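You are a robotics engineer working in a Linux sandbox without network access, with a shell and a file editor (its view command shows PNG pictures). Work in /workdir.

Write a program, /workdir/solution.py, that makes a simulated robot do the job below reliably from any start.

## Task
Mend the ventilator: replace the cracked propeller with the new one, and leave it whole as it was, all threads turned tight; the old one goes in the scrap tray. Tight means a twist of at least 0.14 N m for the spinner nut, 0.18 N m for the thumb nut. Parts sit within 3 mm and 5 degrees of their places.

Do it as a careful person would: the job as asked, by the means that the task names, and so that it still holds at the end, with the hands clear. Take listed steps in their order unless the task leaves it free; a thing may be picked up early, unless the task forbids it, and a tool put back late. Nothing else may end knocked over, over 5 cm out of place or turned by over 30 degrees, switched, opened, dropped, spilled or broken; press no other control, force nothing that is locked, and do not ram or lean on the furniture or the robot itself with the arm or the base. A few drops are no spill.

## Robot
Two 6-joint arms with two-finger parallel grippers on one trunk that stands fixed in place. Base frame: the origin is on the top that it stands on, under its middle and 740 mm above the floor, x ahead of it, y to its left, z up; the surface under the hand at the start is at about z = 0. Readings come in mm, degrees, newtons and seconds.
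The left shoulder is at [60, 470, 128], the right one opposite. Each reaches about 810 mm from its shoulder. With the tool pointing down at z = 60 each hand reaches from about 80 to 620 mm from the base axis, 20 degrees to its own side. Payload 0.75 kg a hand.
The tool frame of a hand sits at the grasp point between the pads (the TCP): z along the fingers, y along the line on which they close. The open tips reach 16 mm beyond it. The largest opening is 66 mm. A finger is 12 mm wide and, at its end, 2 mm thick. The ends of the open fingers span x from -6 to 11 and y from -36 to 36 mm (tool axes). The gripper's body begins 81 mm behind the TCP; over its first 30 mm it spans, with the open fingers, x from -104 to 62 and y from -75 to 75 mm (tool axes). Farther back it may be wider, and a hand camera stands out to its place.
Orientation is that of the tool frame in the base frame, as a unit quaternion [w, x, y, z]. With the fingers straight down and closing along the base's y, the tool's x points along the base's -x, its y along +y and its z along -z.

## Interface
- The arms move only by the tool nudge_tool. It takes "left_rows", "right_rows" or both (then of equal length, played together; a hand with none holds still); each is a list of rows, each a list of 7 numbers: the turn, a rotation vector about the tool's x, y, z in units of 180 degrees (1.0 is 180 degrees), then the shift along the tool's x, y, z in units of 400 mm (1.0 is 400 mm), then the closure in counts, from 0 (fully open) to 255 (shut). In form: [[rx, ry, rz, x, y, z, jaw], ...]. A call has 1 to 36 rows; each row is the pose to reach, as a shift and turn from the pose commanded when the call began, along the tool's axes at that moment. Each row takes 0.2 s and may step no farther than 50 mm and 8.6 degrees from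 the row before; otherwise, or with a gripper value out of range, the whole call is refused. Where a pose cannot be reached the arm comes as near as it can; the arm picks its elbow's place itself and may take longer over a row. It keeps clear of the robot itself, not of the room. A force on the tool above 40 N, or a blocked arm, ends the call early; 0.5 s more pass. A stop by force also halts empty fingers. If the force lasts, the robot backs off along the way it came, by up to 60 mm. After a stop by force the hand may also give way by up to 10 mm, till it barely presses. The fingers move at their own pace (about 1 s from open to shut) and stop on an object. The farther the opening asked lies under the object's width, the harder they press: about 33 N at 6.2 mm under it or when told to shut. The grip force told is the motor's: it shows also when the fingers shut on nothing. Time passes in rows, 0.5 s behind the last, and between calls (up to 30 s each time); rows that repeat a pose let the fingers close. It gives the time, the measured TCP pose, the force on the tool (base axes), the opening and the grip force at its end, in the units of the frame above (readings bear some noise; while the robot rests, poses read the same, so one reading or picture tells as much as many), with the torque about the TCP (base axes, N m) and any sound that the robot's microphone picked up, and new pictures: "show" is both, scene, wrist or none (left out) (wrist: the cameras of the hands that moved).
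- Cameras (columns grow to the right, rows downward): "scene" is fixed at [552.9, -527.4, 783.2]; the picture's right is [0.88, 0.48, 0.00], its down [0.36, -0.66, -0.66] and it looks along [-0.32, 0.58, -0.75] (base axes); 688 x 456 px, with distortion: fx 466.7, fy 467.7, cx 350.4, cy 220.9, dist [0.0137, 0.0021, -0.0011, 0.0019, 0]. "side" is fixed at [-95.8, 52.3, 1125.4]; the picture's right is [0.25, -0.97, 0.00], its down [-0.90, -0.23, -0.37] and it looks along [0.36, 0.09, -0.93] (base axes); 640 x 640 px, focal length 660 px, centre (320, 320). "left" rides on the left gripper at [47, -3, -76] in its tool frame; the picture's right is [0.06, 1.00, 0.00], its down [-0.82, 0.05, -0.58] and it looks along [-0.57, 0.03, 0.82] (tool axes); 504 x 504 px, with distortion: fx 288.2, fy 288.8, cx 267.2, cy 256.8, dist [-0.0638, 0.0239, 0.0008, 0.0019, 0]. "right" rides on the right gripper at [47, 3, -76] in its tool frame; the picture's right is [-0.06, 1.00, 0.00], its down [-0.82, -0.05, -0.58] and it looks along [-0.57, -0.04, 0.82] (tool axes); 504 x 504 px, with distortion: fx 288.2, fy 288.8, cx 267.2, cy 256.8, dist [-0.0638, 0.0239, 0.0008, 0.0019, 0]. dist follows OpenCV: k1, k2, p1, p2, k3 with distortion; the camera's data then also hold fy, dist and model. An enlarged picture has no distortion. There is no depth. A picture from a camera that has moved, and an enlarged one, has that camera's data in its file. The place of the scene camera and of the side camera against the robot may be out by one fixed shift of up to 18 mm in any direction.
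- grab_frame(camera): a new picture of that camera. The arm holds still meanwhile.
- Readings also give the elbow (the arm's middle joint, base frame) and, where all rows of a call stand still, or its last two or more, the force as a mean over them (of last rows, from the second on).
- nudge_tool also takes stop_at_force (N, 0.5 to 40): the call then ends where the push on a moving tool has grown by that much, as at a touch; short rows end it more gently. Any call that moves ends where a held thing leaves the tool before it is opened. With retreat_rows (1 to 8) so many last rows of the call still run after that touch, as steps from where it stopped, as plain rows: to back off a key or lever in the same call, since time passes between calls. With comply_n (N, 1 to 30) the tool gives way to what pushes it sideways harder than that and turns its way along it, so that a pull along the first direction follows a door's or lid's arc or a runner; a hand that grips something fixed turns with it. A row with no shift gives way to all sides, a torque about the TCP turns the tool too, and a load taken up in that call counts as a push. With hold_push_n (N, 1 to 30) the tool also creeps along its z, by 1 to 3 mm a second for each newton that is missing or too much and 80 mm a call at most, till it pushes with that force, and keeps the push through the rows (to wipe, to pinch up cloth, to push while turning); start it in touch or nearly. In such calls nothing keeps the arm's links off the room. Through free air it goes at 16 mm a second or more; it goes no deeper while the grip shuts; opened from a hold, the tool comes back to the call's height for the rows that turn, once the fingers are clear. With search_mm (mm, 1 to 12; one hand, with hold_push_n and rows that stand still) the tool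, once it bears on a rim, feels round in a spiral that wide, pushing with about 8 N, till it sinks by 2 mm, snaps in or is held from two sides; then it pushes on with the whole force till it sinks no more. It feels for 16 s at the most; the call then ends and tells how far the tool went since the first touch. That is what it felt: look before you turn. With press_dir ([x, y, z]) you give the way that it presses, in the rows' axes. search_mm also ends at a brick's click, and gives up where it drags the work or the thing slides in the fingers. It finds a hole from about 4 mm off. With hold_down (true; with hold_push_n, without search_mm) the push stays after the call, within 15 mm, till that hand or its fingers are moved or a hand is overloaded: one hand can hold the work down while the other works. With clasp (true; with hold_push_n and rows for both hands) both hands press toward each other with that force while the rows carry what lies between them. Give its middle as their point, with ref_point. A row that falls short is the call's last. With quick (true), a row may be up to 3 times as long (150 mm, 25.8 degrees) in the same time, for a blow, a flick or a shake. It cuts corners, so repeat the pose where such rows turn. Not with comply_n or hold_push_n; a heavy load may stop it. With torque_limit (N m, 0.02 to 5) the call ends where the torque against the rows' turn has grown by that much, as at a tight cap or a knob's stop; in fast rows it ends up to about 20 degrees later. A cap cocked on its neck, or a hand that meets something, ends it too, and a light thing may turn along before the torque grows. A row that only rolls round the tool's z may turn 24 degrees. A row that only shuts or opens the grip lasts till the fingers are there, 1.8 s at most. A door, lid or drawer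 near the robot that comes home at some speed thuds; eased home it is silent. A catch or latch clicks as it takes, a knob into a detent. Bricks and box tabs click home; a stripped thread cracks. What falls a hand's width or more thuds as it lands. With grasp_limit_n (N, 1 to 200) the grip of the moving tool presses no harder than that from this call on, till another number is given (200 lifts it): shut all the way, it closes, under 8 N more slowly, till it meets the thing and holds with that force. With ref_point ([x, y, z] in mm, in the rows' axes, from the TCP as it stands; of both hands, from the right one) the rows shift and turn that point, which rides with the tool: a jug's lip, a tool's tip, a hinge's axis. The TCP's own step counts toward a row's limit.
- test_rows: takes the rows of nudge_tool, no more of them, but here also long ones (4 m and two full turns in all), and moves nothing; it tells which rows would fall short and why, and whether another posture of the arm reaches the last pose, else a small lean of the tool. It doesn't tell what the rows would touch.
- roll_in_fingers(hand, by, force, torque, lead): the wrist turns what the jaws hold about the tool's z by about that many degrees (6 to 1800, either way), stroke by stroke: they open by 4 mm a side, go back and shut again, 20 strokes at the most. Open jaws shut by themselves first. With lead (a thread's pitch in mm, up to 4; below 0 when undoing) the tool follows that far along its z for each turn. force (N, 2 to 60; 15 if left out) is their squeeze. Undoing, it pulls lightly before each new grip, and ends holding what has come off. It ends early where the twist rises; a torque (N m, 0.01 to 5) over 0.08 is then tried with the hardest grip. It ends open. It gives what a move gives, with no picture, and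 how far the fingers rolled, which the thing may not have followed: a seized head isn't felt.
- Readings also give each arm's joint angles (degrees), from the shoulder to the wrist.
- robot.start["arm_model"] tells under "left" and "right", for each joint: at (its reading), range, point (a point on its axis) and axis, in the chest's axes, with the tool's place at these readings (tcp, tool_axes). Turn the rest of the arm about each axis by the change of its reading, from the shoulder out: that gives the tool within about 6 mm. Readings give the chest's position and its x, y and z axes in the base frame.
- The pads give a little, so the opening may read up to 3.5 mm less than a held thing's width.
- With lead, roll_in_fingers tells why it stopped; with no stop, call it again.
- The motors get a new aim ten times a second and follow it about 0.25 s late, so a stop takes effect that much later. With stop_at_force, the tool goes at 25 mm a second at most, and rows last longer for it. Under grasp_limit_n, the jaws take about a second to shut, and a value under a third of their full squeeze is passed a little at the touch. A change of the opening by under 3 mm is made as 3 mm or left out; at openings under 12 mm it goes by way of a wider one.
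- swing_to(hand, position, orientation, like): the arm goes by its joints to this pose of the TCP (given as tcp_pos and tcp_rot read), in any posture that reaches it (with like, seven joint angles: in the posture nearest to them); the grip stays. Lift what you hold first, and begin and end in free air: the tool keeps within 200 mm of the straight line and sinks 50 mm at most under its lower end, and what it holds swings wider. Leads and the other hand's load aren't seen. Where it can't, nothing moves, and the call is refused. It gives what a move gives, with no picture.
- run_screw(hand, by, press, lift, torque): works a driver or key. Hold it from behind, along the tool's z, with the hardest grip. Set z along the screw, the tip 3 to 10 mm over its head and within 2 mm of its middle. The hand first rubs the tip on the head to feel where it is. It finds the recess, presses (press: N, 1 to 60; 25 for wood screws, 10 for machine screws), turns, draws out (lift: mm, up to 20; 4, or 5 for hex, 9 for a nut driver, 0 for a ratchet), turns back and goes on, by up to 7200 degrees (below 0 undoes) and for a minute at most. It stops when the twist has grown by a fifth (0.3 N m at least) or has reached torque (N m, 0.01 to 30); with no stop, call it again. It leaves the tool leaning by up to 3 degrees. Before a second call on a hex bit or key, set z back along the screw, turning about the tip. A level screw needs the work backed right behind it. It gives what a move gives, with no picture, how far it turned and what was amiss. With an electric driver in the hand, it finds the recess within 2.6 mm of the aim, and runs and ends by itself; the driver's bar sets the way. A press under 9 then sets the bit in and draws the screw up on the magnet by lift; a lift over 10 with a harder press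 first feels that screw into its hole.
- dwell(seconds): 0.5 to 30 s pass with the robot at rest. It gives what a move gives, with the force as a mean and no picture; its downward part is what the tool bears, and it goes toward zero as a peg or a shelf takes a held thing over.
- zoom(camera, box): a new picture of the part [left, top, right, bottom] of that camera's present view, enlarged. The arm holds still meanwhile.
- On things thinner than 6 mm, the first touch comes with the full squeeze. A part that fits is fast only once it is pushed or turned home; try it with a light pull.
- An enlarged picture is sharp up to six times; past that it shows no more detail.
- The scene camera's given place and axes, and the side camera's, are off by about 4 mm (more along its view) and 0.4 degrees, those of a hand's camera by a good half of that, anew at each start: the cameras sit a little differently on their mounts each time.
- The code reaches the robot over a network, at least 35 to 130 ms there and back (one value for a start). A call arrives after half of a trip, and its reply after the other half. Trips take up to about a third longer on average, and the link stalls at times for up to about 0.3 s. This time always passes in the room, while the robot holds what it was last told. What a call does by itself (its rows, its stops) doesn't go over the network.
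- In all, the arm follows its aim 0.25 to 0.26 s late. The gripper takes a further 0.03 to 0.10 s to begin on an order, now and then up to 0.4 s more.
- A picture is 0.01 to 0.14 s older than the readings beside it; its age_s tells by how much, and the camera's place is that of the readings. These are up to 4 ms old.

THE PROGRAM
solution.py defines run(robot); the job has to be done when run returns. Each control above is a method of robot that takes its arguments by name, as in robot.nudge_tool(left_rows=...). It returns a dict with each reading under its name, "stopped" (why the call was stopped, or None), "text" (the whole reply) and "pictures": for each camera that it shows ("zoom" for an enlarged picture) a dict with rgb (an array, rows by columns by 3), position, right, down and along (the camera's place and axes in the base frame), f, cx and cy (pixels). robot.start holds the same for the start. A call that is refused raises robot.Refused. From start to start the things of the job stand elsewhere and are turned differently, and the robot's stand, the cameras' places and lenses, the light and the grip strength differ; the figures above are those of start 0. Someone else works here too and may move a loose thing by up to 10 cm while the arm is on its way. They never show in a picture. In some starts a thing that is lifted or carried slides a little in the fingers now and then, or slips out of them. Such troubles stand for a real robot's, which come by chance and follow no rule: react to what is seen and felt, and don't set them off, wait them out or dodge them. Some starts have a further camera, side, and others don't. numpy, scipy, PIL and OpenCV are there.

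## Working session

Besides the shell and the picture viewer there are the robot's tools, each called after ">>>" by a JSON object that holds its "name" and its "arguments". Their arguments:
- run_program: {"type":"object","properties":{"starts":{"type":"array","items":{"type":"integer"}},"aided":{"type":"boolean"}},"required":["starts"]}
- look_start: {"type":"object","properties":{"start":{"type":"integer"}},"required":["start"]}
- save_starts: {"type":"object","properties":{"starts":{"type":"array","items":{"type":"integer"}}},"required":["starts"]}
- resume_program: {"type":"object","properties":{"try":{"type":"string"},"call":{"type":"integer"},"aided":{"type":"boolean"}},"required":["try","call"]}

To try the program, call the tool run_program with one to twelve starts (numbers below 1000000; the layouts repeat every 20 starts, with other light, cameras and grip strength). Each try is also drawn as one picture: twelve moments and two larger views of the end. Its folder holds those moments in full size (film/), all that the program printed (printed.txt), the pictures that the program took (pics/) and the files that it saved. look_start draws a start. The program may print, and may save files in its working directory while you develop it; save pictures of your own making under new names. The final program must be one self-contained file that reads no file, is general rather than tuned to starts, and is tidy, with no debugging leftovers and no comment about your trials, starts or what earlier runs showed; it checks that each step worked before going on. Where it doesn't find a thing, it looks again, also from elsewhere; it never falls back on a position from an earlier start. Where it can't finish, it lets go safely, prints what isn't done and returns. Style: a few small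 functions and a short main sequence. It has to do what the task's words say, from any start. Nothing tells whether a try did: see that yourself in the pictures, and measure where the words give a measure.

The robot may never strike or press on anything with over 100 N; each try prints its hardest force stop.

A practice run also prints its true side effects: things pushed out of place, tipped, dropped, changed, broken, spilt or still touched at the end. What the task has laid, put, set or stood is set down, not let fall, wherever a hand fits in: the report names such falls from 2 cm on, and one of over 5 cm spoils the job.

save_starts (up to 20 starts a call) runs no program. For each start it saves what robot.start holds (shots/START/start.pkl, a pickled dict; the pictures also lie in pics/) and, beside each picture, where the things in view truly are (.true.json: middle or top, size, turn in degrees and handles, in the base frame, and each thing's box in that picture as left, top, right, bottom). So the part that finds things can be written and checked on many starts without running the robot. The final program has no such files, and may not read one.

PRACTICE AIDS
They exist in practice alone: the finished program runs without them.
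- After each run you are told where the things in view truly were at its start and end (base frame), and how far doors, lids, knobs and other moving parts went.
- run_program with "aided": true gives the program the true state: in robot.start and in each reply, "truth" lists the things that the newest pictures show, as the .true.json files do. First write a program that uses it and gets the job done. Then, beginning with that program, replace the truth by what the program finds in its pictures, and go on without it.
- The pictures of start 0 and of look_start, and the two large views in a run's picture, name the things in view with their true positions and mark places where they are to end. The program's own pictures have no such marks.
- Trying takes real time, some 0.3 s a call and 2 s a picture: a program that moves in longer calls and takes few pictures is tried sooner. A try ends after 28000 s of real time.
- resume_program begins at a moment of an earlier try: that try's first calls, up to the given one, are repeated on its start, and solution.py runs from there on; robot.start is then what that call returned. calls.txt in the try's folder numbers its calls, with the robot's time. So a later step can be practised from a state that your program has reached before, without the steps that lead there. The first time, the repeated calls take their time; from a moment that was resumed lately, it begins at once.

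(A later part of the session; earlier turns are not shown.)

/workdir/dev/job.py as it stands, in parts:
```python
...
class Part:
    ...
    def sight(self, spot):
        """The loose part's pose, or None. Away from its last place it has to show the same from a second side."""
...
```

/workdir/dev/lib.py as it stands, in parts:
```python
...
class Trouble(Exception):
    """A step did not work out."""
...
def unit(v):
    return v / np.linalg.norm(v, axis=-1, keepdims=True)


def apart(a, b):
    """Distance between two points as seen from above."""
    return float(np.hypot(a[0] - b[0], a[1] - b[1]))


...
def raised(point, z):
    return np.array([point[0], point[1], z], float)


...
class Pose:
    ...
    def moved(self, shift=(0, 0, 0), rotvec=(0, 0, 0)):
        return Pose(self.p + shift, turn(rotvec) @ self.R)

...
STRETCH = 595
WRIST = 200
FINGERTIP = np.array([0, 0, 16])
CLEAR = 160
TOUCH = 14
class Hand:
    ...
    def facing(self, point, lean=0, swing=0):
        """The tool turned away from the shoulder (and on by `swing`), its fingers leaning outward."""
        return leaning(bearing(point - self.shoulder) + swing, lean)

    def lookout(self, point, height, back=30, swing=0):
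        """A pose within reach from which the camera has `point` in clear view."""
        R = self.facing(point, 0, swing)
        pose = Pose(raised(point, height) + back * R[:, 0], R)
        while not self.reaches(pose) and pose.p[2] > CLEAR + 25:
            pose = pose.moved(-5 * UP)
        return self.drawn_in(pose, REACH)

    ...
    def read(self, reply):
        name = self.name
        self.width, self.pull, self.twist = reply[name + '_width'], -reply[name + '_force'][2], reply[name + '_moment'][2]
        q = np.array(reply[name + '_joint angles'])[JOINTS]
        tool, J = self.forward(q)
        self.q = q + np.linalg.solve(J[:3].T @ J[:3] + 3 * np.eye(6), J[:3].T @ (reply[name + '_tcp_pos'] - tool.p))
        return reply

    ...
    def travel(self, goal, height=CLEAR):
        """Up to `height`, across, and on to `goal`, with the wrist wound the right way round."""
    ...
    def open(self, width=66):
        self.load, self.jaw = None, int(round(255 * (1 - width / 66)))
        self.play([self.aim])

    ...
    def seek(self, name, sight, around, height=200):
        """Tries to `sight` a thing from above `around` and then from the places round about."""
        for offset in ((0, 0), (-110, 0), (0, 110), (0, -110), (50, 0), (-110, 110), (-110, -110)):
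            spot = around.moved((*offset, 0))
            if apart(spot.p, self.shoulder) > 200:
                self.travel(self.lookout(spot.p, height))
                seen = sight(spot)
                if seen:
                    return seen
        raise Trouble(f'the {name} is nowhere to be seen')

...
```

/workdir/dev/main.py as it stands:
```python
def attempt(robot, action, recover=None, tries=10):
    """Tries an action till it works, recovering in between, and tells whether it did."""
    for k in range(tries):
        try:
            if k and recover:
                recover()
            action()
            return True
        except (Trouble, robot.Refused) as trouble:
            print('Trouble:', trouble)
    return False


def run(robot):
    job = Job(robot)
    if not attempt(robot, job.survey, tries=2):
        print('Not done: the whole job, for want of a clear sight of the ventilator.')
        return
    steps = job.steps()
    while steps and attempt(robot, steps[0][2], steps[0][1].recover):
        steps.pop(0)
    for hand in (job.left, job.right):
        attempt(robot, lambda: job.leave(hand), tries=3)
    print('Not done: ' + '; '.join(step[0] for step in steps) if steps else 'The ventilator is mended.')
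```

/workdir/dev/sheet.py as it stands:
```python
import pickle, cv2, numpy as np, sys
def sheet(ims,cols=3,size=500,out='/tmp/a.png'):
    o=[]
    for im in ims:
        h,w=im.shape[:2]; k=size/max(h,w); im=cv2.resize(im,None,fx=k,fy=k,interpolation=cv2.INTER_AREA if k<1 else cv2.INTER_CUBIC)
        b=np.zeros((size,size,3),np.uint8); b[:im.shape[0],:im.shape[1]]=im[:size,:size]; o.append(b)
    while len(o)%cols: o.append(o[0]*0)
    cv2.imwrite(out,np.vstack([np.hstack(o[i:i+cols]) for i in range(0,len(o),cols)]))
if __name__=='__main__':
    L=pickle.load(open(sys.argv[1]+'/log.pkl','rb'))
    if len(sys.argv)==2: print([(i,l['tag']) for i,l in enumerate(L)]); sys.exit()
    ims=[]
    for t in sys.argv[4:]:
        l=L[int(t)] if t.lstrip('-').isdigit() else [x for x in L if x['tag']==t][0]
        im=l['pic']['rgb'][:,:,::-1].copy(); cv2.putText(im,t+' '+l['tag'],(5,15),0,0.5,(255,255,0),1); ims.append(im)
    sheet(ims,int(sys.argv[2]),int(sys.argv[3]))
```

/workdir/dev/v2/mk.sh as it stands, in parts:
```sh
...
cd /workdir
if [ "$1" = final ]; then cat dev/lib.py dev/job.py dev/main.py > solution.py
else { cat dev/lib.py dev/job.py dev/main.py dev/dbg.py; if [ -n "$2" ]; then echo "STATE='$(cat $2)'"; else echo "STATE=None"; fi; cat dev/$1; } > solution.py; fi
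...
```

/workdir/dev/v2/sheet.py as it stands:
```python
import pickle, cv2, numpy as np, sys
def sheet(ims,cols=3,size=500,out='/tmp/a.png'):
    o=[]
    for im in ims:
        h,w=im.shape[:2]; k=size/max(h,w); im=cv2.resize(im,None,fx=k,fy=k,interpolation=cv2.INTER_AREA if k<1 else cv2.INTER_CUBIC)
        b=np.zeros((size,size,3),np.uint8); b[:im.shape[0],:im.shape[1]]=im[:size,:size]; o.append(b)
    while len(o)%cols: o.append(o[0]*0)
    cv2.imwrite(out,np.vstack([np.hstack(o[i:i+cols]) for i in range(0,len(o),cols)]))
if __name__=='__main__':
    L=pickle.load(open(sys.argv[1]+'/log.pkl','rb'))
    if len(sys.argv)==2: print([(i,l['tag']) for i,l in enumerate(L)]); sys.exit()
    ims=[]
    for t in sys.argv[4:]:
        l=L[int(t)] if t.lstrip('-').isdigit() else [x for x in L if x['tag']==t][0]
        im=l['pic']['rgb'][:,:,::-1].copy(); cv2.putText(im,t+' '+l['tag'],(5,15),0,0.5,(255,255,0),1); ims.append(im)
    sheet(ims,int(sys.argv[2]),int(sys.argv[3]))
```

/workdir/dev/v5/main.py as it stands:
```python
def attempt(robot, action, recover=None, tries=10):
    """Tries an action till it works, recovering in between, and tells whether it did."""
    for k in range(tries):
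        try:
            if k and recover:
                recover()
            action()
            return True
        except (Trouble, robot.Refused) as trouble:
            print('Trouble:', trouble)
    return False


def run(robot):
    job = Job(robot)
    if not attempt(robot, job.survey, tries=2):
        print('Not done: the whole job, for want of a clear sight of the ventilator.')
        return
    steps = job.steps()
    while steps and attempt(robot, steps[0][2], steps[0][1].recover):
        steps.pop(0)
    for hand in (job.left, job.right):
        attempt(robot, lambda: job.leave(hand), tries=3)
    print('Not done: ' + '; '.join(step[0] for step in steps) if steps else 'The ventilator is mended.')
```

>>> {"name": "run_program", "arguments": {"starts": [345,353,360,361,364,366,368,369,373,375,378,379], "aided": true}}

```text
start 345: the program ran to its end; ended at 446 s after 227 calls; force stops 0; side effects: none; picture: runs/073_start345/film.png
truly, at the start (base frame, mm): propeller middle [71.0, -181.0, 16.0], turned 35.0 degrees; louvre panel middle [257.0, 50.0, 105.0], turned -90.0 degrees; spinner nut middle [270.0, 50.0, 83.0], turned -90.0 degrees; thumb nut middle [163.0, 50.0, 100.0], turned -90.0 degrees; cracked propeller middle [271.0, 50.0, 54.0], turned -90.0 degrees; scrap tray top [370.0, -200.0, 4.0], turned -90.0 degrees; scrap tray middle [370.0, -200.0, 15.0], turned -90.0 degrees; fan leaflet middle [484.0, 399.0, 133.0], turned -104.0 degrees
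truly, at the end (base frame, mm): propeller middle [71.0, -181.0, 16.0], turned 35.0 degrees; louvre panel middle [258.0, 50.0, 105.0], turned -90.0 degrees; spinner nut middle [270.0, 50.0, 83.0], turned -90.0 degrees; thumb nut middle [176.0, 229.0, 10.0], turned 51.0 degrees; cracked propeller middle [271.0, 50.0, 54.0], turned -90.0 degrees; scrap tray top [370.0, -200.0, 4.0], turned -90.0 degrees; scrap tray middle [370.0, -200.0, 15.0], turned -90.0 degrees; fan leaflet middle [484.0, 399.0, 133.0], turned -104.0 degrees
DROPPED thumb nut (0, 0.01) (array([-118.,   52.,  100.]), 180)
DONE

start 353: the program ran to its end; ended at 837 s after 434 calls; force stops 0; side effects: none; picture: runs/073_start353/film.png
truly, at the start (base frame, mm): propeller middle [156.0, -215.0, 16.0], turned 114.0 degrees; louvre panel middle [307.0, 0.0, 105.0], turned -90.0 degrees; spinner nut middle [320.0, 0.0, 83.0], turned -90.0 degrees; thumb nut middle [213.0, 0.0, 100.0], turned -90.0 degrees; cracked propeller middle [321.0, 0.0, 54.0], turned -90.0 degrees; scrap tray top [420.0, -250.0, 4.0], turned -90.0 degrees; scrap tray middle [420.0, -250.0, 15.0], turned -90.0 degrees; fan leaflet middle [562.0, 349.0, 133.0], turned -93.0 degrees
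truly, at the end (base frame, mm): propeller middle [156.0, -215.0, 16.0], turned 114.0 degrees; louvre panel middle [307.0, 0.0, 105.0], turned -90.0 degrees; spinner nut middle [320.0, 0.0, 83.0], turned -90.0 degrees; thumb nut middle [224.0, 181.0, 10.0], turned 160.0 degrees; cracked propeller middle [321.0, 0.0, 54.0], turned -90.0 degrees; scrap tray top [420.0, -250.0, 4.0], turned -90.0 degrees; scrap tray middle [420.0, -250.0, 15.0], turned -90.0 degrees; fan leaflet middle [562.0, 349.0, 133.0], turned -93.0 degrees
DROPPED thumb nut (0, 0.99) (array([-96., 161.,  10.]), 180)
TROUBLE the thumb nut slipped out of the fingers
TROUBLE the thumb nut slipped out of the fingers
TROUBLE the thumb nut slipped out of the fingers
DONE

start 360: the program ran to its end; ended at 276 s after 150 calls; force stops 0; side effects: none; picture: runs/073_start360/film.png
truly, at the start (base frame, mm): propeller middle [184.0, -102.0, 16.0], turned 41.0 degrees; louvre panel middle [307.0, 100.0, 105.0], turned -90.0 degrees; spinner nut middle [320.0, 100.0, 83.0], turned -90.0 degrees; thumb nut middle [213.0, 100.0, 100.0], turned -90.0 degrees; cracked propeller middle [321.0, 100.0, 54.0], turned -90.0 degrees; scrap tray top [420.0, -150.0, 4.0], turned -90.0 degrees; scrap tray middle [420.0, -150.0, 15.0], turned -90.0 degrees; fan leaflet middle [528.0, 476.0, 133.0], turned -94.0 degrees
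truly, at the end (base frame, mm): propeller middle [184.0, -102.0, 16.0], turned 41.0 degrees; louvre panel middle [307.0, 100.0, 105.0], turned -90.0 degrees; spinner nut middle [320.0, 100.0, 83.0], turned -90.0 degrees; thumb nut middle [224.0, 278.0, 10.0], turned 17.0 degrees; cracked propeller middle [321.0, 100.0, 54.0], turned -90.0 degrees; scrap tray top [420.0, -150.0, 4.0], turned -90.0 degrees; fan leaflet middle [528.0, 476.0, 133.0], turned -94.0 degrees; scrap tray middle [420.0, -150.0, 15.0], turned -90.0 degrees
DROPPED thumb nut (0, 0.79) (array([-99., 140.,  10.]), 0)
TROUBLE the thumb nut slipped out of the fingers
DONE

start 361: the program ran to its end; ended at 222 s after 123 calls; force stops 0; side effects: none; picture: runs/073_start361/film.png
truly, at the start (base frame, mm): propeller middle [175.0, -70.0, 16.0], turned 162.0 degrees; louvre panel middle [407.0, 100.0, 105.0], turned -90.0 degrees; spinner nut middle [420.0, 100.0, 83.0], turned -90.0 degrees; thumb nut middle [313.0, 100.0, 100.0], turned -90.0 degrees; cracked propeller middle [421.0, 100.0, 54.0], turned -90.0 degrees; scrap tray top [520.0, -150.0, 4.0], turned -90.0 degrees; scrap tray middle [520.0, -150.0, 15.0], turned -90.0 degrees
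truly, at the end (base frame, mm): propeller middle [175.0, -70.0, 16.0], turned 162.0 degrees; louvre panel middle [407.0, 100.0, 105.0], turned -90.0 degrees; spinner nut middle [420.0, 100.0, 83.0], turned -90.0 degrees; thumb nut middle [322.0, 278.0, 10.0], turned 126.0 degrees; cracked propeller middle [421.0, 100.0, 54.0], turned -90.0 degrees; scrap tray top [520.0, -150.0, 4.0], turned -90.0 degrees; fan leaflet middle [638.0, 474.0, 133.0], turned -100.0 degrees; scrap tray middle [520.0, -150.0, 15.0], turned -90.0 degrees
DROPPED thumb nut (0, 0.14) (array([-107.,   27.,  100.]), 0)
DONE

start 364: the program ran to its end; ended at 433 s after 216 calls; force stops 0; side effects: none; picture: runs/073_start364/film.png
truly, at the start (base frame, mm): propeller middle [121.0, -186.0, 16.0], turned -105.0 degrees; louvre panel middle [207.0, 50.0, 105.0], turned -90.0 degrees; spinner nut middle [220.0, 50.0, 83.0], turned -90.0 degrees; thumb nut middle [113.0, 50.0, 100.0], turned -90.0 degrees; cracked propeller middle [221.0, 50.0, 54.0], turned -90.0 degrees; scrap tray top [320.0, -200.0, 4.0], turned -90.0 degrees; scrap tray middle [320.0, -200.0, 15.0], turned -90.0 degrees; fan leaflet middle [456.0, 418.0, 133.0], turned -106.0 degrees
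truly, at the end (base frame, mm): propeller middle [121.0, -186.0, 16.0], turned -105.0 degrees; louvre panel middle [208.0, 50.0, 105.0], turned -90.0 degrees; spinner nut middle [220.0, 50.0, 83.0], turned -90.0 degrees; thumb nut middle [-37.0, 321.0, 10.0], turned 137.0 degrees; cracked propeller middle [221.0, 50.0, 54.0], turned -90.0 degrees; scrap tray top [320.0, -200.0, 4.0], turned -90.0 degrees; scrap tray middle [320.0, -200.0, 15.0], turned -90.0 degrees
DROPPED thumb nut (0, 0.81) (array([-257.,  271.,   10.]), 180)
TROUBLE the thumb nut is nowhere to be seen
TROUBLE the thumb nut is nowhere to be seen
TROUBLE the thumb nut is nowhere to be seen
TROUBLE the thumb nut is nowhere to be seen
TROUBLE the thumb nut is nowhere to be seen
TROUBLE the thumb nut is nowhere to be seen
GAVE UP

start 366: the program ran to its end; ended at 346 s after 186 calls; force stops 0; side effects: none; picture: runs/073_start366/film.png
truly, at the start (base frame, mm): propeller middle [125.0, -180.0, 16.0], turned -140.0 degrees; louvre panel middle [257.0, 100.0, 105.0], turned -90.0 degrees; spinner nut middle [270.0, 100.0, 83.0], turned -90.0 degrees; thumb nut middle [163.0, 100.0, 100.0], turned -90.0 degrees; cracked propeller middle [271.0, 100.0, 54.0], turned -90.0 degrees; scrap tray top [370.0, -150.0, 4.0], turned -90.0 degrees; scrap tray middle [370.0, -150.0, 15.0], turned -90.0 degrees; fan leaflet middle [439.0, 456.0, 133.0], turned -77.0 degrees
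truly, at the end (base frame, mm): propeller middle [125.0, -180.0, 16.0], turned -140.0 degrees; louvre panel middle [258.0, 100.0, 105.0], turned -90.0 degrees; spinner nut middle [270.0, 100.0, 83.0], turned -90.0 degrees; thumb nut middle [176.0, 279.0, 10.0], turned 45.0 degrees; cracked propeller middle [271.0, 100.0, 54.0], turned -90.0 degrees; scrap tray top [370.0, -150.0, 4.0], turned -90.0 degrees; fan leaflet middle [439.0, 456.0, 133.0], turned -77.0 degrees; scrap tray middle [370.0, -150.0, 15.0], turned -90.0 degrees
DROPPED thumb nut (0, 0.75) (array([-160.,  153.,   13.]), 90)
TROUBLE the thumb nut slipped out of the fingers
DONE

start 368: the program ran to its end; ended at 392 s after 208 calls; force stops 0; side effects: none; picture: runs/073_start368/film.png
truly, at the start (base frame, mm): propeller middle [207.0, -90.0, 16.0], turned 56.0 degrees; louvre panel middle [407.0, 50.0, 105.0], turned -90.0 degrees; spinner nut middle [420.0, 50.0, 83.0], turned -90.0 degrees; thumb nut middle [313.0, 50.0, 100.0], turned -90.0 degrees; cracked propeller middle [421.0, 50.0, 54.0], turned -90.0 degrees; scrap tray top [520.0, -200.0, 4.0], turned -90.0 degrees; scrap tray middle [520.0, -200.0, 15.0], turned -90.0 degrees
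truly, at the end (base frame, mm): propeller middle [207.0, -90.0, 16.0], turned 56.0 degrees; louvre panel middle [407.0, 50.0, 105.0], turned -90.0 degrees; spinner nut middle [420.0, 50.0, 83.0], turned -90.0 degrees; thumb nut middle [324.0, 230.0, 10.0], turned 29.0 degrees; cracked propeller middle [421.0, 50.0, 54.0], turned -90.0 degrees; scrap tray top [520.0, -200.0, 4.0], turned -90.0 degrees; fan leaflet middle [673.0, 244.0, 133.0], turned -81.0 degrees; scrap tray middle [520.0, -200.0, 15.0], turned -90.0 degrees
DROPPED thumb nut (0, 0.57) (array([-276.,  139.,   12.]), 50)
DONE

start 369: the program ran to its end; ended at 366 s after 197 calls; force stops 0; side effects: none; picture: runs/073_start369/film.png
truly, at the start (base frame, mm): propeller middle [86.0, -179.0, 16.0], turned -112.0 degrees; louvre panel middle [207.0, 50.0, 105.0], turned -90.0 degrees; spinner nut middle [220.0, 50.0, 83.0], turned -90.0 degrees; thumb nut middle [113.0, 50.0, 100.0], turned -90.0 degrees; cracked propeller middle [221.0, 50.0, 54.0], turned -90.0 degrees; scrap tray top [320.0, -200.0, 4.0], turned -90.0 degrees; scrap tray middle [320.0, -200.0, 15.0], turned -90.0 degrees; fan leaflet middle [476.0, 256.0, 133.0], turned -91.0 degrees
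truly, at the end (base frame, mm): propeller middle [86.0, -179.0, 16.0], turned -112.0 degrees; louvre panel middle [207.0, 50.0, 105.0], turned -90.0 degrees; spinner nut middle [220.0, 50.0, 83.0], turned -90.0 degrees; thumb nut middle [126.0, 229.0, 10.0], turned -172.0 degrees; cracked propeller middle [221.0, 50.0, 54.0], turned -90.0 degrees; scrap tray top [320.0, -200.0, 4.0], turned -90.0 degrees; scrap tray middle [320.0, -200.0, 15.0], turned -90.0 degrees; fan leaflet middle [476.0, 256.0, 133.0], turned -91.0 degrees
DROPPED thumb nut (0, 0.72) (array([-242.,  182.,   12.]), 52)
TROUBLE the thumb nut slipped out of the fingers
DONE

start 373: the program ran to its end; ended at 428 s after 229 calls; force stops 0; side effects: none; picture: runs/073_start373/film.png
truly, at the start (base frame, mm): propeller middle [156.0, -215.0, 16.0], turned 114.0 degrees; louvre panel middle [307.0, 0.0, 105.0], turned -90.0 degrees; spinner nut middle [320.0, 0.0, 83.0], turned -90.0 degrees; thumb nut middle [213.0, 0.0, 100.0], turned -90.0 degrees; cracked propeller middle [321.0, 0.0, 54.0], turned -90.0 degrees; scrap tray top [420.0, -250.0, 4.0], turned -90.0 degrees; fan leaflet middle [562.0, 349.0, 133.0], turned -93.0 degrees; scrap tray middle [420.0, -250.0, 15.0], turned -90.0 degrees
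truly, at the end (base frame, mm): propeller middle [156.0, -215.0, 16.0], turned 114.0 degrees; louvre panel middle [308.0, 0.0, 105.0], turned -90.0 degrees; spinner nut middle [320.0, 0.0, 83.0], turned -90.0 degrees; thumb nut middle [227.0, 182.0, 10.0], turned 123.0 degrees; cracked propeller middle [321.0, 0.0, 54.0], turned -90.0 degrees; scrap tray top [420.0, -250.0, 4.0], turned -90.0 degrees; scrap tray middle [420.0, -250.0, 15.0], turned -90.0 degrees; fan leaflet middle [562.0, 349.0, 133.0], turned -93.0 degrees
DROPPED thumb nut (0, 0.07) (array([-105.,   59.,  100.]), 180)
DONE

start 375: the program ran to its end; ended at 426 s after 227 calls; force stops 0; side effects: none; picture: runs/073_start375/film.png
truly, at the start (base frame, mm): propeller middle [143.0, -168.0, 16.0], turned -25.0 degrees; louvre panel middle [257.0, 50.0, 105.0], turned -90.0 degrees; spinner nut middle [270.0, 50.0, 83.0], turned -90.0 degrees; thumb nut middle [163.0, 50.0, 100.0], turned -90.0 degrees; cracked propeller middle [271.0, 50.0, 54.0], turned -90.0 degrees; scrap tray top [370.0, -200.0, 4.0], turned -90.0 degrees; scrap tray middle [370.0, -200.0, 15.0], turned -90.0 degrees; fan leaflet middle [520.0, 424.0, 133.0], turned -98.0 degrees
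truly, at the end (base frame, mm): propeller middle [143.0, -168.0, 16.0], turned -25.0 degrees; louvre panel middle [257.0, 50.0, 105.0], turned -90.0 degrees; spinner nut middle [270.0, 50.0, 83.0], turned -90.0 degrees; thumb nut middle [173.0, 228.0, 10.0], turned -130.0 degrees; cracked propeller middle [271.0, 50.0, 54.0], turned -90.0 degrees; scrap tray top [370.0, -200.0, 4.0], turned -90.0 degrees; scrap tray middle [370.0, -200.0, 15.0], turned -90.0 degrees; fan leaflet middle [520.0, 424.0, 133.0], turned -98.0 degrees
DROPPED thumb nut (0, 0.58) (array([-110.,  171.,   10.]), 180)
DONE

start 378: the program ran to its end; ended at 254 s after 137 calls; force stops 0; side effects: none; picture: runs/073_start378/film.png
truly, at the start (base frame, mm): propeller middle [174.0, -264.0, 16.0], turned -163.0 degrees; louvre panel middle [307.0, 0.0, 105.0], turned -90.0 degrees; spinner nut middle [320.0, 0.0, 83.0], turned -90.0 degrees; thumb nut middle [213.0, 0.0, 100.0], turned -90.0 degrees; cracked propeller middle [321.0, 0.0, 54.0], turned -90.0 degrees; scrap tray top [420.0, -250.0, 4.0], turned -90.0 degrees; scrap tray middle [420.0, -250.0, 15.0], turned -90.0 degrees; fan leaflet middle [536.0, 371.0, 133.0], turned -72.0 degrees
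truly, at the end (base frame, mm): propeller middle [174.0, -264.0, 16.0], turned -163.0 degrees; louvre panel middle [308.0, 0.0, 105.0], turned -90.0 degrees; spinner nut middle [320.0, 0.0, 83.0], turned -90.0 degrees; thumb nut middle [226.0, 178.0, 10.0], turned -161.0 degrees; cracked propeller middle [321.0, 0.0, 54.0], turned -90.0 degrees; scrap tray top [420.0, -250.0, 4.0], turned -90.0 degrees; fan leaflet middle [536.0, 371.0, 133.0], turned -72.0 degrees; scrap tray middle [420.0, -250.0, 15.0], turned -90.0 degrees
DROPPED thumb nut (0, 0.78) (array([-97., 142.,  10.]), 0)
DONE

start 379: the program ran to its end; ended at 354 s after 192 calls; force stops 0; side effects: none; picture: runs/073_start379/film.png
truly, at the start (base frame, mm): propeller middle [73.0, -250.0, 16.0], turned 146.0 degrees; louvre panel middle [257.0, 0.0, 105.0], turned -90.0 degrees; spinner nut middle [270.0, 0.0, 83.0], turned -90.0 degrees; thumb nut middle [163.0, 0.0, 100.0], turned -90.0 degrees; cracked propeller middle [271.0, 0.0, 54.0], turned -90.0 degrees; scrap tray top [370.0, -250.0, 4.0], turned -90.0 degrees; scrap tray middle [370.0, -250.0, 15.0], turned -90.0 degrees; fan leaflet middle [478.0, 345.0, 133.0], turned -78.0 degrees
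truly, at the end (base frame, mm): propeller middle [73.0, -250.0, 16.0], turned 146.0 degrees; louvre panel middle [257.0, 0.0, 105.0], turned -90.0 degrees; spinner nut middle [270.0, 0.0, 83.0], turned -90.0 degrees; thumb nut middle [177.0, 180.0, 10.0], turned -156.0 degrees; cracked propeller middle [271.0, 0.0, 54.0], turned -90.0 degrees; scrap tray top [370.0, -250.0, 4.0], turned -90.0 degrees; scrap tray middle [370.0, -250.0, 15.0], turned -90.0 degrees; fan leaflet middle [478.0, 345.0, 133.0], turned -78.0 degrees
DROPPED thumb nut (0, 0.65) (array([-321.,  249.,   12.]), 50)
TROUBLE the thumb nut slipped out of the fingers
DONE
```

```bash
cd /workdir; grep -A40 "CHECKPOINT 0_0t" runs/073_start364/dbg.txt | grep -v "fit #" | cut -c1-110 | uniq | head -24; python3 dev/sheet.py runs/073_start364 3 400 17 18 19 20 21 22
```

```text
CHECKPOINT 0_0t call 86
  l move t=160.7 c89 to [114.01 193.49 160.  ] miss [-0.35 -1.65  1.85] rot [-0.45  0.17 -0.12] F [-0.9 -2.5  
  l move t=165.2 c91 to [103.74  47.73 160.  ] miss [-0.29 -0.17  2.27] rot [-0.01 -0.03 -0.11] F [ 0.6 -5.5  
  l move t=166.8 c92 to [103.74  47.73 146.  ] miss [0.67 1.9  0.58] rot [ 0.18 -0.03  0.13] F [ 0.5  1.1 -0.4
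  l move t=168.6 c94 to [103.74  47.73 171.  ] miss [ 0.66 -1.6  -3.33] rot [ 0.19 -0.01 -0.21] F [ 0.4 -5.3  
  INSPECT thumb nut None
  l move t=174.0 c97 to [108.47 223.82 200.  ] miss [ 0.07 -1.31  1.05] rot [-0.26  0.16 -0.01] F [ 0.2 -1.  -
   find #17 THUMB_NUT NONE truth [-37.0, 321.0] foot 0.0 tilt 180 yaw 137.0
  l move t=180.3 c99 to [ 10.22 223.8  200.  ] miss [ 0.64  0.75 -1.81] rot [ 0.1  -0.42 -0.1 ] F [-0.3 -0.7 -
   find #18 THUMB_NUT NONE truth [-37.0, 321.0] foot 0.0 tilt 180 yaw 137.0
  l move t=186.4 c101 to [110.09 114.1  200.  ] miss [-0.9   0.57  2.03] rot [-0.14 -0.01  0.02] F [-1.  -4.4 
   find #19 THUMB_NUT NONE truth [-37.0, 321.0] foot 0.0 tilt 180 yaw 137.0
  l move t=192.9 c103 to [153.65 222.44 200.  ] miss [1.9 1.1 1.8] rot [-0.42  0.25 -0.05] F [-0.5  1.6 -2.3] 
   find #20 THUMB_NUT [207.13 -50.69  95.18] rot [ 45.67  -6.71 -15.8 ] moved [ -3.59 -96.42   5.18] hits 54 0
   find #20 THUMB_NUT NONE truth [-37.0, 321.0] foot 0.0 tilt 180 yaw 137.0
  l move t=198.7 c105 to [120.55 188.55 201.8 ] miss [-2.43  0.11 -0.72] rot [ 0.17  0.18 -0.07] F [ 0.   1.8 
   find #21 THUMB_NUT NONE truth [-37.0, 321.0] foot 0.0 tilt 180 yaw 137.0
  l move t=202.3 c107 to [  8.57 114.08 200.  ] miss [-0.71  0.28 -0.77] rot [ 0.16 -0.45  0.25] F [ 0.6  1.9 
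   find #22 THUMB_NUT NONE truth [-37.0, 321.0] foot 0.0 tilt 180 yaw 137.0
TROUBLE the thumb nut is nowhere to be seen
CHECKPOINT 0_1t call 108
  l move t=209.1 c111 to [  7.97 114.06 199.33] miss [ 0.   -0.09  0.19] rot [-0.04  0.    0.  ] F [ 1.2  4.  
  l move t=215.4 c113 to [103.74  47.73 160.  ] miss [-0.18 -1.28 -0.75] rot [ 0.04 -0.02 -0.01] F [-0.3  0.  
  l move t=217.0 c114 to [103.74  47.73 146.  ] miss [ 1.2   0.17 -1.62] rot [ 0.15 -0.01  0.19] F [-0.1 -1.1 
```

View /tmp/a.png

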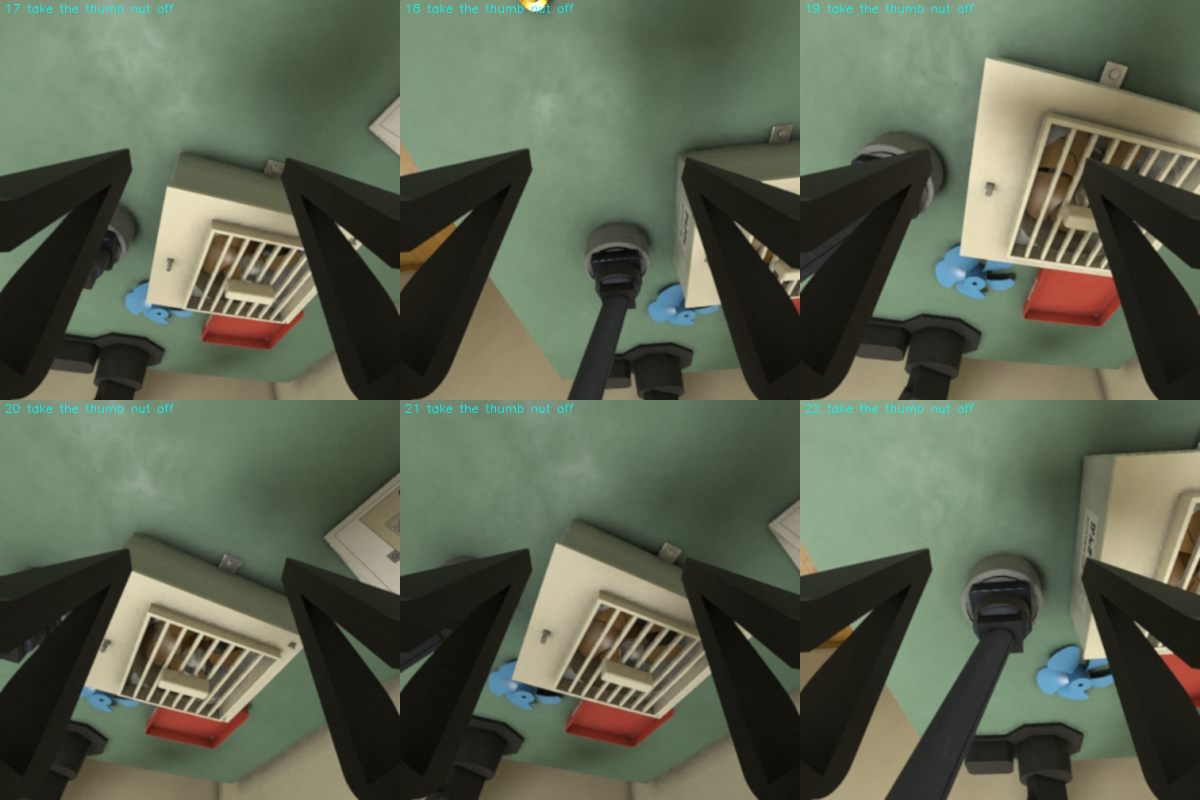

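```bash
cd /workdir; python3 - <<'E'
s=open('dev/lib.py').read()
old=s[s.index("        for offset in ((0, 0), (-110, 0), (0, 110)"):s.index("        raise Trouble(f'the {name} is nowhere to be seen')")]
new='''        for offset in ((0, 0), (-110, 0), (0, 110), (0, -110), (50, 0), (-110, 110), (-110, -110), (-210, 60)):
            spot = around.moved((*offset, 0))
            self.travel(self.lookout(spot.p, height))
            seen = sight(spot)
            if seen:
                return seen
'''
s=s.replace(old,new)
s=s.replace('''        R = self.facing(point, 0, swing)
        pose = Pose(raised(point, height) + back * R[:, 0], R)
''','''        R, outward = self.facing(point, 0, swing), unit(raised(point - self.shoulder, 0))
        pose = Pose(raised(point, height) + back * R[:, 0] + max(ELBOW_ROOM - apart(point, self.shoulder), 0) * outward, R)
''')
s=s.replace("WRIST = 200\n","WRIST = 200\nELBOW_ROOM = 200\n")
open('dev/lib.py','w').write(s)
E
grep -n "_REST = " dev/job.py; dev/fd.sh "[]" runs/073_start364/ck_0_0t.txt
```

```text
375:LEFT_REST = np.array([170, 290, 0])
376:RIGHT_REST = np.array([190, -290, 0])
```

>>> {"name": "resume_program", "arguments": {"try": "073_start364", "call": 86, "aided": true}}

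```text
start 364: the program ran to its end; ended at 580 s after 219 calls; force stops 0; side effects: none; picture: runs/074_start364/film.png
truly, at the start (base frame, mm): propeller middle [121.0, -186.0, 16.0], turned -105.0 degrees; louvre panel middle [207.0, 50.0, 105.0], turned -90.0 degrees; spinner nut middle [220.0, 50.0, 83.0], turned -90.0 degrees; thumb nut middle [113.0, 50.0, 100.0], turned -90.0 degrees; cracked propeller middle [221.0, 50.0, 54.0], turned -90.0 degrees; scrap tray top [320.0, -200.0, 4.0], turned -90.0 degrees; scrap tray middle [320.0, -200.0, 15.0], turned -90.0 degrees; fan leaflet middle [456.0, 418.0, 133.0], turned -106.0 degrees
truly, at the end (base frame, mm): propeller middle [121.0, -186.0, 16.0], turned -105.0 degrees; louvre panel middle [208.0, 50.0, 105.0], turned -90.0 degrees; spinner nut middle [220.0, 50.0, 83.0], turned -90.0 degrees; thumb nut middle [125.0, 229.0, 10.0], turned -30.0 degrees; cracked propeller middle [221.0, 50.0, 54.0], turned -90.0 degrees; scrap tray top [320.0, -200.0, 4.0], turned -90.0 degrees; scrap tray middle [320.0, -200.0, 15.0], turned -90.0 degrees; fan leaflet middle [456.0, 418.0, 133.0], turned -106.0 degrees
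TROUBLE the thumb nut slipped out of the fingers
TROUBLE the thumb nut does not stay where it is seen
DONE
```

```bash
cd /workdir; mkdir -p dev/v6; cp dev/lib.py dev/job.py dev/main.py dev/v6/; dev/fd.sh "[(2,0.3,1.0),(1,0.1,0.7),(4,0.3,0.8),(3,0.1,0.9),(1,0.1,0.7)]"
```

```text
(no output)
```

>>> {"name": "run_program", "arguments": {"starts": [380,381,384,385,386,388,389,393,395,398,399,392], "aided": true}}

```text
start 380: the program ran to its end; ended at 451 s after 255 calls; force stops 0; side effects: none; picture: runs/075_start380/film.png
truly, at the start (base frame, mm): propeller middle [184.0, -102.0, 16.0], turned 41.0 degrees; louvre panel middle [307.0, 100.0, 105.0], turned -90.0 degrees; spinner nut middle [320.0, 100.0, 83.0], turned -90.0 degrees; thumb nut middle [213.0, 100.0, 100.0], turned -90.0 degrees; cracked propeller middle [321.0, 100.0, 54.0], turned -90.0 degrees; scrap tray top [420.0, -150.0, 4.0], turned -90.0 degrees; scrap tray middle [420.0, -150.0, 15.0], turned -90.0 degrees; fan leaflet middle [528.0, 476.0, 133.0], turned -94.0 degrees
truly, at the end (base frame, mm): propeller middle [184.0, -102.0, 16.0], turned 41.0 degrees; louvre panel middle [43.0, 191.0, 20.0], turned -90.0 degrees; spinner nut middle [312.0, 303.0, 13.0], turned 84.0 degrees; thumb nut middle [226.0, 280.0, 10.0], turned 20.0 degrees; cracked propeller middle [321.0, 100.0, 54.0], turned -90.0 degrees; scrap tray top [420.0, -150.0, 4.0], turned -90.0 degrees; fan leaflet middle [528.0, 476.0, 133.0], turned -94.0 degrees; scrap tray middle [420.0, -150.0, 15.0], turned -90.0 degrees
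DROPPED spinner nut (2, 0.83) (array([ 79., 169.,  15.]), 90)
DONE

start 381: the program ran to its end; ended at 999 s after 374 calls; force stops 0; side effects: none; picture: runs/075_start381/film.png
truly, at the start (base frame, mm): propeller middle [175.0, -71.0, 16.0], turned 162.0 degrees; louvre panel middle [407.0, 100.0, 105.0], turned -90.0 degrees; spinner nut middle [420.0, 100.0, 83.0], turned -90.0 degrees; thumb nut middle [313.0, 100.0, 100.0], turned -90.0 degrees; cracked propeller middle [421.0, 100.0, 54.0], turned -90.0 degrees; scrap tray top [520.0, -150.0, 4.0], turned -90.0 degrees; scrap tray middle [520.0, -150.0, 15.0], turned -90.0 degrees
truly, at the end (base frame, mm): propeller middle [175.0, -71.0, 16.0], turned 162.0 degrees; louvre panel middle [143.0, 195.0, 20.0], turned -90.0 degrees; spinner nut middle [408.0, 305.0, 13.0], turned -65.0 degrees; thumb nut middle [325.0, 279.0, 10.0], turned 21.0 degrees; cracked propeller middle [487.0, -89.0, 30.0], turned 146.0 degrees; scrap tray top [520.0, -150.0, 4.0], turned -90.0 degrees; scrap tray middle [520.0, -150.0, 15.0], turned -90.0 degrees
DROPPED cracked propeller (3, 0.44) (array([  67., -189.,   30.]), 165)
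TROUBLE the cracked propeller is nowhere to be seen
TROUBLE the cracked propeller is nowhere to be seen
TROUBLE the cracked propeller is nowhere to be seen
TROUBLE the cracked propeller is nowhere to be seen
TROUBLE the cracked propeller is nowhere to be seen
TROUBLE the cracked propeller is nowhere to be seen
GAVE UP

start 384: the program ran to its end; ended at 432 s after 243 calls; force stops 0; side effects: none; picture: runs/075_start384/film.png
truly, at the start (base frame, mm): propeller middle [121.0, -186.0, 16.0], turned -105.0 degrees; louvre panel middle [207.0, 50.0, 105.0], turned -90.0 degrees; spinner nut middle [220.0, 50.0, 83.0], turned -90.0 degrees; thumb nut middle [113.0, 50.0, 100.0], turned -90.0 degrees; cracked propeller middle [221.0, 50.0, 54.0], turned -90.0 degrees; scrap tray top [320.0, -200.0, 4.0], turned -90.0 degrees; scrap tray middle [320.0, -200.0, 15.0], turned -90.0 degrees; fan leaflet middle [456.0, 418.0, 133.0], turned -106.0 degrees
truly, at the end (base frame, mm): propeller middle [121.0, -186.0, 16.0], turned -105.0 degrees; louvre panel middle [-54.0, 204.0, 20.0], turned -90.0 degrees; spinner nut middle [211.0, 254.0, 13.0], turned 119.0 degrees; thumb nut middle [126.0, 229.0, 10.0], turned 12.0 degrees; cracked propeller middle [221.0, 50.0, 54.0], turned -90.0 degrees; scrap tray top [320.0, -200.0, 4.0], turned -90.0 degrees; fan leaflet middle [456.0, 418.0, 133.0], turned -106.0 degrees; scrap tray middle [320.0, -200.0, 15.0], turned -90.0 degrees
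DROPPED spinner nut (2, 0.62) (array([ 25., 189.,  15.]), 90)
DONE

start 385: the program ran to its end; ended at 416 s after 228 calls; force stops 0; side effects: none; picture: runs/075_start385/film.png
truly, at the start (base frame, mm): propeller middle [71.0, -181.0, 16.0], turned 35.0 degrees; louvre panel middle [257.0, 50.0, 105.0], turned -90.0 degrees; spinner nut middle [270.0, 50.0, 83.0], turned -90.0 degrees; thumb nut middle [163.0, 50.0, 100.0], turned -90.0 degrees; cracked propeller middle [271.0, 50.0, 54.0], turned -90.0 degrees; scrap tray top [370.0, -200.0, 4.0], turned -90.0 degrees; scrap tray middle [370.0, -200.0, 15.0], turned -90.0 degrees; fan leaflet middle [483.0, 399.0, 133.0], turned -103.0 degrees
truly, at the end (base frame, mm): propeller middle [71.0, -181.0, 16.0], turned 35.0 degrees; louvre panel middle [-6.0, 203.0, 20.0], turned -90.0 degrees; spinner nut middle [260.0, 253.0, 13.0], turned -47.0 degrees; thumb nut middle [175.0, 229.0, 10.0], turned 18.0 degrees; cracked propeller middle [371.0, -201.0, 20.0], turned -116.0 degrees; scrap tray top [370.0, -204.0, 4.0], turned -89.0 degrees; scrap tray middle [370.0, -204.0, 15.0], turned -89.0 degrees; fan leaflet middle [483.0, 399.0, 133.0], turned -103.0 degrees
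DROPPED cracked propeller (3, 0.43) (array([  39., -127.,   67.]), 60)
DONE

start 386: the program ran to its end; ended at 434 s after 239 calls; force stops 0; side effects: none; picture: runs/075_start386/film.png
truly, at the start (base frame, mm): propeller middle [125.0, -180.0, 16.0], turned -140.0 degrees; louvre panel middle [257.0, 100.0, 105.0], turned -90.0 degrees; spinner nut middle [270.0, 100.0, 83.0], turned -90.0 degrees; thumb nut middle [163.0, 100.0, 100.0], turned -90.0 degrees; cracked propeller middle [271.0, 100.0, 54.0], turned -90.0 degrees; scrap tray top [370.0, -150.0, 4.0], turned -90.0 degrees; scrap tray middle [370.0, -150.0, 15.0], turned -90.0 degrees; fan leaflet middle [439.0, 457.0, 133.0], turned -77.0 degrees
truly, at the end (base frame, mm): propeller middle [125.0, -180.0, 16.0], turned -140.0 degrees; louvre panel middle [-4.0, 195.0, 20.0], turned -89.0 degrees; spinner nut middle [263.0, 303.0, 13.0], turned -51.0 degrees; thumb nut middle [178.0, 278.0, 10.0], turned -26.0 degrees; cracked propeller middle [371.0, -151.0, 20.0], turned -144.0 degrees; scrap tray top [370.0, -150.0, 4.0], turned -90.0 degrees; scrap tray middle [370.0, -150.0, 15.0], turned -90.0 degrees; fan leaflet middle [439.0, 457.0, 133.0], turned -77.0 degrees
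DROPPED cracked propeller (3, 0.15) (array([ 18., -15.,  87.]), 29)
DONE

start 388: the program ran to its end; ended at 266 s after 142 calls; force stops 0; side effects: none; picture: runs/075_start388/film.png
truly, at the start (base frame, mm): propeller middle [207.0, -90.0, 16.0], turned 56.0 degrees; louvre panel middle [407.0, 50.0, 105.0], turned -90.0 degrees; spinner nut middle [420.0, 50.0, 83.0], turned -90.0 degrees; thumb nut middle [313.0, 50.0, 100.0], turned -90.0 degrees; cracked propeller middle [421.0, 50.0, 54.0], turned -90.0 degrees; scrap tray top [520.0, -200.0, 4.0], turned -90.0 degrees; scrap tray middle [520.0, -200.0, 15.0], turned -90.0 degrees
truly, at the end (base frame, mm): propeller middle [207.0, -90.0, 16.0], turned 56.0 degrees; louvre panel middle [145.0, 184.0, 20.0], turned -90.0 degrees; spinner nut middle [420.0, 50.0, 83.0], turned -90.0 degrees; thumb nut middle [325.0, 228.0, 10.0], turned 20.0 degrees; cracked propeller middle [421.0, 50.0, 54.0], turned -90.0 degrees; scrap tray top [520.0, -200.0, 4.0], turned -90.0 degrees; scrap tray middle [520.0, -200.0, 15.0], turned -90.0 degrees
DROPPED louvre panel (1, 0.38) (array([-155.,   65.,   80.]), 25)
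DONE

start 389: the program ran to its end; ended at 445 s after 248 calls; force stops 0; side effects: none; picture: runs/075_start389/film.png
truly, at the start (base frame, mm): propeller middle [86.0, -179.0, 16.0], turned -112.0 degrees; louvre panel middle [207.0, 50.0, 105.0], turned -90.0 degrees; spinner nut middle [220.0, 50.0, 83.0], turned -90.0 degrees; thumb nut middle [113.0, 50.0, 100.0], turned -90.0 degrees; cracked propeller middle [221.0, 50.0, 54.0], turned -90.0 degrees; scrap tray top [320.0, -200.0, 4.0], turned -90.0 degrees; fan leaflet middle [476.0, 256.0, 133.0], turned -91.0 degrees; scrap tray middle [320.0, -200.0, 15.0], turned -90.0 degrees
truly, at the end (base frame, mm): propeller middle [86.0, -179.0, 16.0], turned -112.0 degrees; louvre panel middle [-55.0, 203.0, 20.0], turned -90.0 degrees; spinner nut middle [211.0, 253.0, 13.0], turned -152.0 degrees; thumb nut middle [128.0, 229.0, 10.0], turned 11.0 degrees; cracked propeller middle [221.0, 50.0, 54.0], turned -90.0 degrees; scrap tray top [320.0, -200.0, 4.0], turned -90.0 degrees; fan leaflet middle [476.0, 256.0, 133.0], turned -91.0 degrees; scrap tray middle [320.0, -200.0, 15.0], turned -90.0 degrees
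DROPPED spinner nut (2, 0.52) (array([-67., 305.,  16.]), 90)
DONE

start 393: the program ran to its end; ended at 458 s after 268 calls; force stops 0; side effects: none; picture: runs/075_start393/film.png
truly, at the start (base frame, mm): propeller middle [156.0, -215.0, 16.0], turned 114.0 degrees; louvre panel middle [307.0, 0.0, 105.0], turned -90.0 degrees; spinner nut middle [320.0, 0.0, 83.0], turned -90.0 degrees; thumb nut middle [213.0, 0.0, 100.0], turned -90.0 degrees; cracked propeller middle [321.0, 0.0, 54.0], turned -90.0 degrees; scrap tray top [420.0, -250.0, 4.0], turned -90.0 degrees; fan leaflet middle [562.0, 349.0, 133.0], turned -93.0 degrees; scrap tray middle [420.0, -250.0, 15.0], turned -90.0 degrees
truly, at the end (base frame, mm): propeller middle [319.0, 0.0, 54.0], turned 101.0 degrees; louvre panel middle [47.0, 208.0, 20.0], turned -89.0 degrees; spinner nut middle [311.0, 205.0, 13.0], turned -49.0 degrees; thumb nut middle [227.0, 180.0, 10.0], turned 21.0 degrees; cracked propeller middle [422.0, -249.0, 20.0], turned -119.0 degrees; scrap tray top [420.0, -250.0, 4.0], turned -90.0 degrees; scrap tray middle [420.0, -250.0, 15.0], turned -90.0 degrees; fan leaflet middle [562.0, 349.0, 133.0], turned -93.0 degrees
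DROPPED new propeller (4, 0.69) (array([-35., -46.,  97.]), 10)
DONE

start 395: the program ran to its end; ended at 349 s after 195 calls; force stops 0; side effects: none; picture: runs/075_start395/film.png
truly, at the start (base frame, mm): propeller middle [143.0, -168.0, 16.0], turned -25.0 degrees; louvre panel middle [257.0, 50.0, 105.0], turned -90.0 degrees; spinner nut middle [270.0, 50.0, 83.0], turned -90.0 degrees; thumb nut middle [163.0, 50.0, 100.0], turned -90.0 degrees; cracked propeller middle [271.0, 50.0, 54.0], turned -90.0 degrees; scrap tray top [370.0, -200.0, 4.0], turned -90.0 degrees; scrap tray middle [370.0, -200.0, 15.0], turned -90.0 degrees; fan leaflet middle [520.0, 423.0, 133.0], turned -98.0 degrees
truly, at the end (base frame, mm): propeller middle [143.0, -168.0, 16.0], turned -25.0 degrees; louvre panel middle [-7.0, 202.0, 20.0], turned -90.0 degrees; spinner nut middle [259.0, 253.0, 13.0], turned -144.0 degrees; thumb nut middle [174.0, 227.0, 10.0], turned 19.0 degrees; cracked propeller middle [271.0, 50.0, 54.0], turned -90.0 degrees; scrap tray top [370.0, -200.0, 4.0], turned -90.0 degrees; fan leaflet middle [520.0, 423.0, 133.0], turned -98.0 degrees; scrap tray middle [370.0, -200.0, 15.0], turned -90.0 degrees
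DROPPED spinner nut (2, 0.72) (array([-10., 147.,  13.]), 0)
DONE

start 398: the program ran to its end; ended at 273 s after 143 calls; force stops 0; side effects: none; picture: runs/075_start398/film.png
truly, at the start (base frame, mm): propeller middle [174.0, -264.0, 16.0], turned -163.0 degrees; louvre panel middle [307.0, 0.0, 105.0], turned -90.0 degrees; spinner nut middle [320.0, 0.0, 83.0], turned -90.0 degrees; thumb nut middle [213.0, 0.0, 100.0], turned -90.0 degrees; cracked propeller middle [321.0, 0.0, 54.0], turned -90.0 degrees; scrap tray top [420.0, -250.0, 4.0], turned -90.0 degrees; scrap tray middle [420.0, -250.0, 15.0], turned -90.0 degrees; fan leaflet middle [536.0, 371.0, 133.0], turned -72.0 degrees
truly, at the end (base frame, mm): propeller middle [174.0, -264.0, 16.0], turned -163.0 degrees; louvre panel middle [46.0, 204.0, 20.0], turned -90.0 degrees; spinner nut middle [320.0, 0.0, 83.0], turned -90.0 degrees; thumb nut middle [227.0, 180.0, 10.0], turned 22.0 degrees; cracked propeller middle [321.0, 0.0, 54.0], turned -90.0 degrees; scrap tray top [420.0, -250.0, 4.0], turned -90.0 degrees; scrap tray middle [420.0, -250.0, 15.0], turned -90.0 degrees
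DROPPED louvre panel (1, 0.44) (array([-131.,  149.,   67.]), 29)
DONE

start 399: the program ran to its end; ended at 258 s after 137 calls; force stops 0; side effects: none; picture: runs/075_start399/film.png
truly, at the start (base frame, mm): propeller middle [73.0, -250.0, 16.0], turned 146.0 degrees; louvre panel middle [257.0, 0.0, 105.0], turned -90.0 degrees; spinner nut middle [270.0, 0.0, 83.0], turned -90.0 degrees; thumb nut middle [163.0, 0.0, 100.0], turned -90.0 degrees; cracked propeller middle [271.0, 0.0, 54.0], turned -90.0 degrees; scrap tray top [370.0, -250.0, 4.0], turned -90.0 degrees; fan leaflet middle [478.0, 345.0, 133.0], turned -78.0 degrees; scrap tray middle [370.0, -250.0, 15.0], turned -90.0 degrees
truly, at the end (base frame, mm): propeller middle [73.0, -250.0, 16.0], turned 146.0 degrees; louvre panel middle [-5.0, 196.0, 20.0], turned -90.0 degrees; spinner nut middle [270.0, 0.0, 83.0], turned -90.0 degrees; thumb nut middle [178.0, 180.0, 10.0], turned 18.0 degrees; cracked propeller middle [271.0, 0.0, 54.0], turned -90.0 degrees; scrap tray top [370.0, -250.0, 4.0], turned -90.0 degrees; scrap tray middle [370.0, -250.0, 15.0], turned -90.0 degrees
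DROPPED louvre panel (1, 0.3) (array([-93.,  63.,  99.]), 11)
DONE

start 392: the program ran to its end; ended at 240 s after 131 calls; force stops 0; side effects: none; picture: runs/075_start392/film.png
truly, at the start (base frame, mm): propeller middle [188.0, -45.0, 16.0], turned -70.0 degrees; louvre panel middle [407.0, 100.0, 105.0], turned -90.0 degrees; spinner nut middle [420.0, 100.0, 83.0], turned -90.0 degrees; thumb nut middle [313.0, 100.0, 100.0], turned -90.0 degrees; cracked propeller middle [421.0, 100.0, 54.0], turned -90.0 degrees; scrap tray top [520.0, -150.0, 4.0], turned -90.0 degrees; scrap tray middle [520.0, -150.0, 15.0], turned -90.0 degrees
truly, at the end (base frame, mm): propeller middle [188.0, -45.0, 16.0], turned -70.0 degrees; louvre panel middle [145.0, 198.0, 20.0], turned -90.0 degrees; spinner nut middle [420.0, 100.0, 83.0], turned -90.0 degrees; thumb nut middle [327.0, 278.0, 10.0], turned 20.0 degrees; cracked propeller middle [421.0, 100.0, 54.0], turned -90.0 degrees; scrap tray top [520.0, -150.0, 4.0], turned -90.0 degrees
DROPPED louvre panel (1, 0.21) (array([-67.,  18., 109.]), 2)
DONE
```

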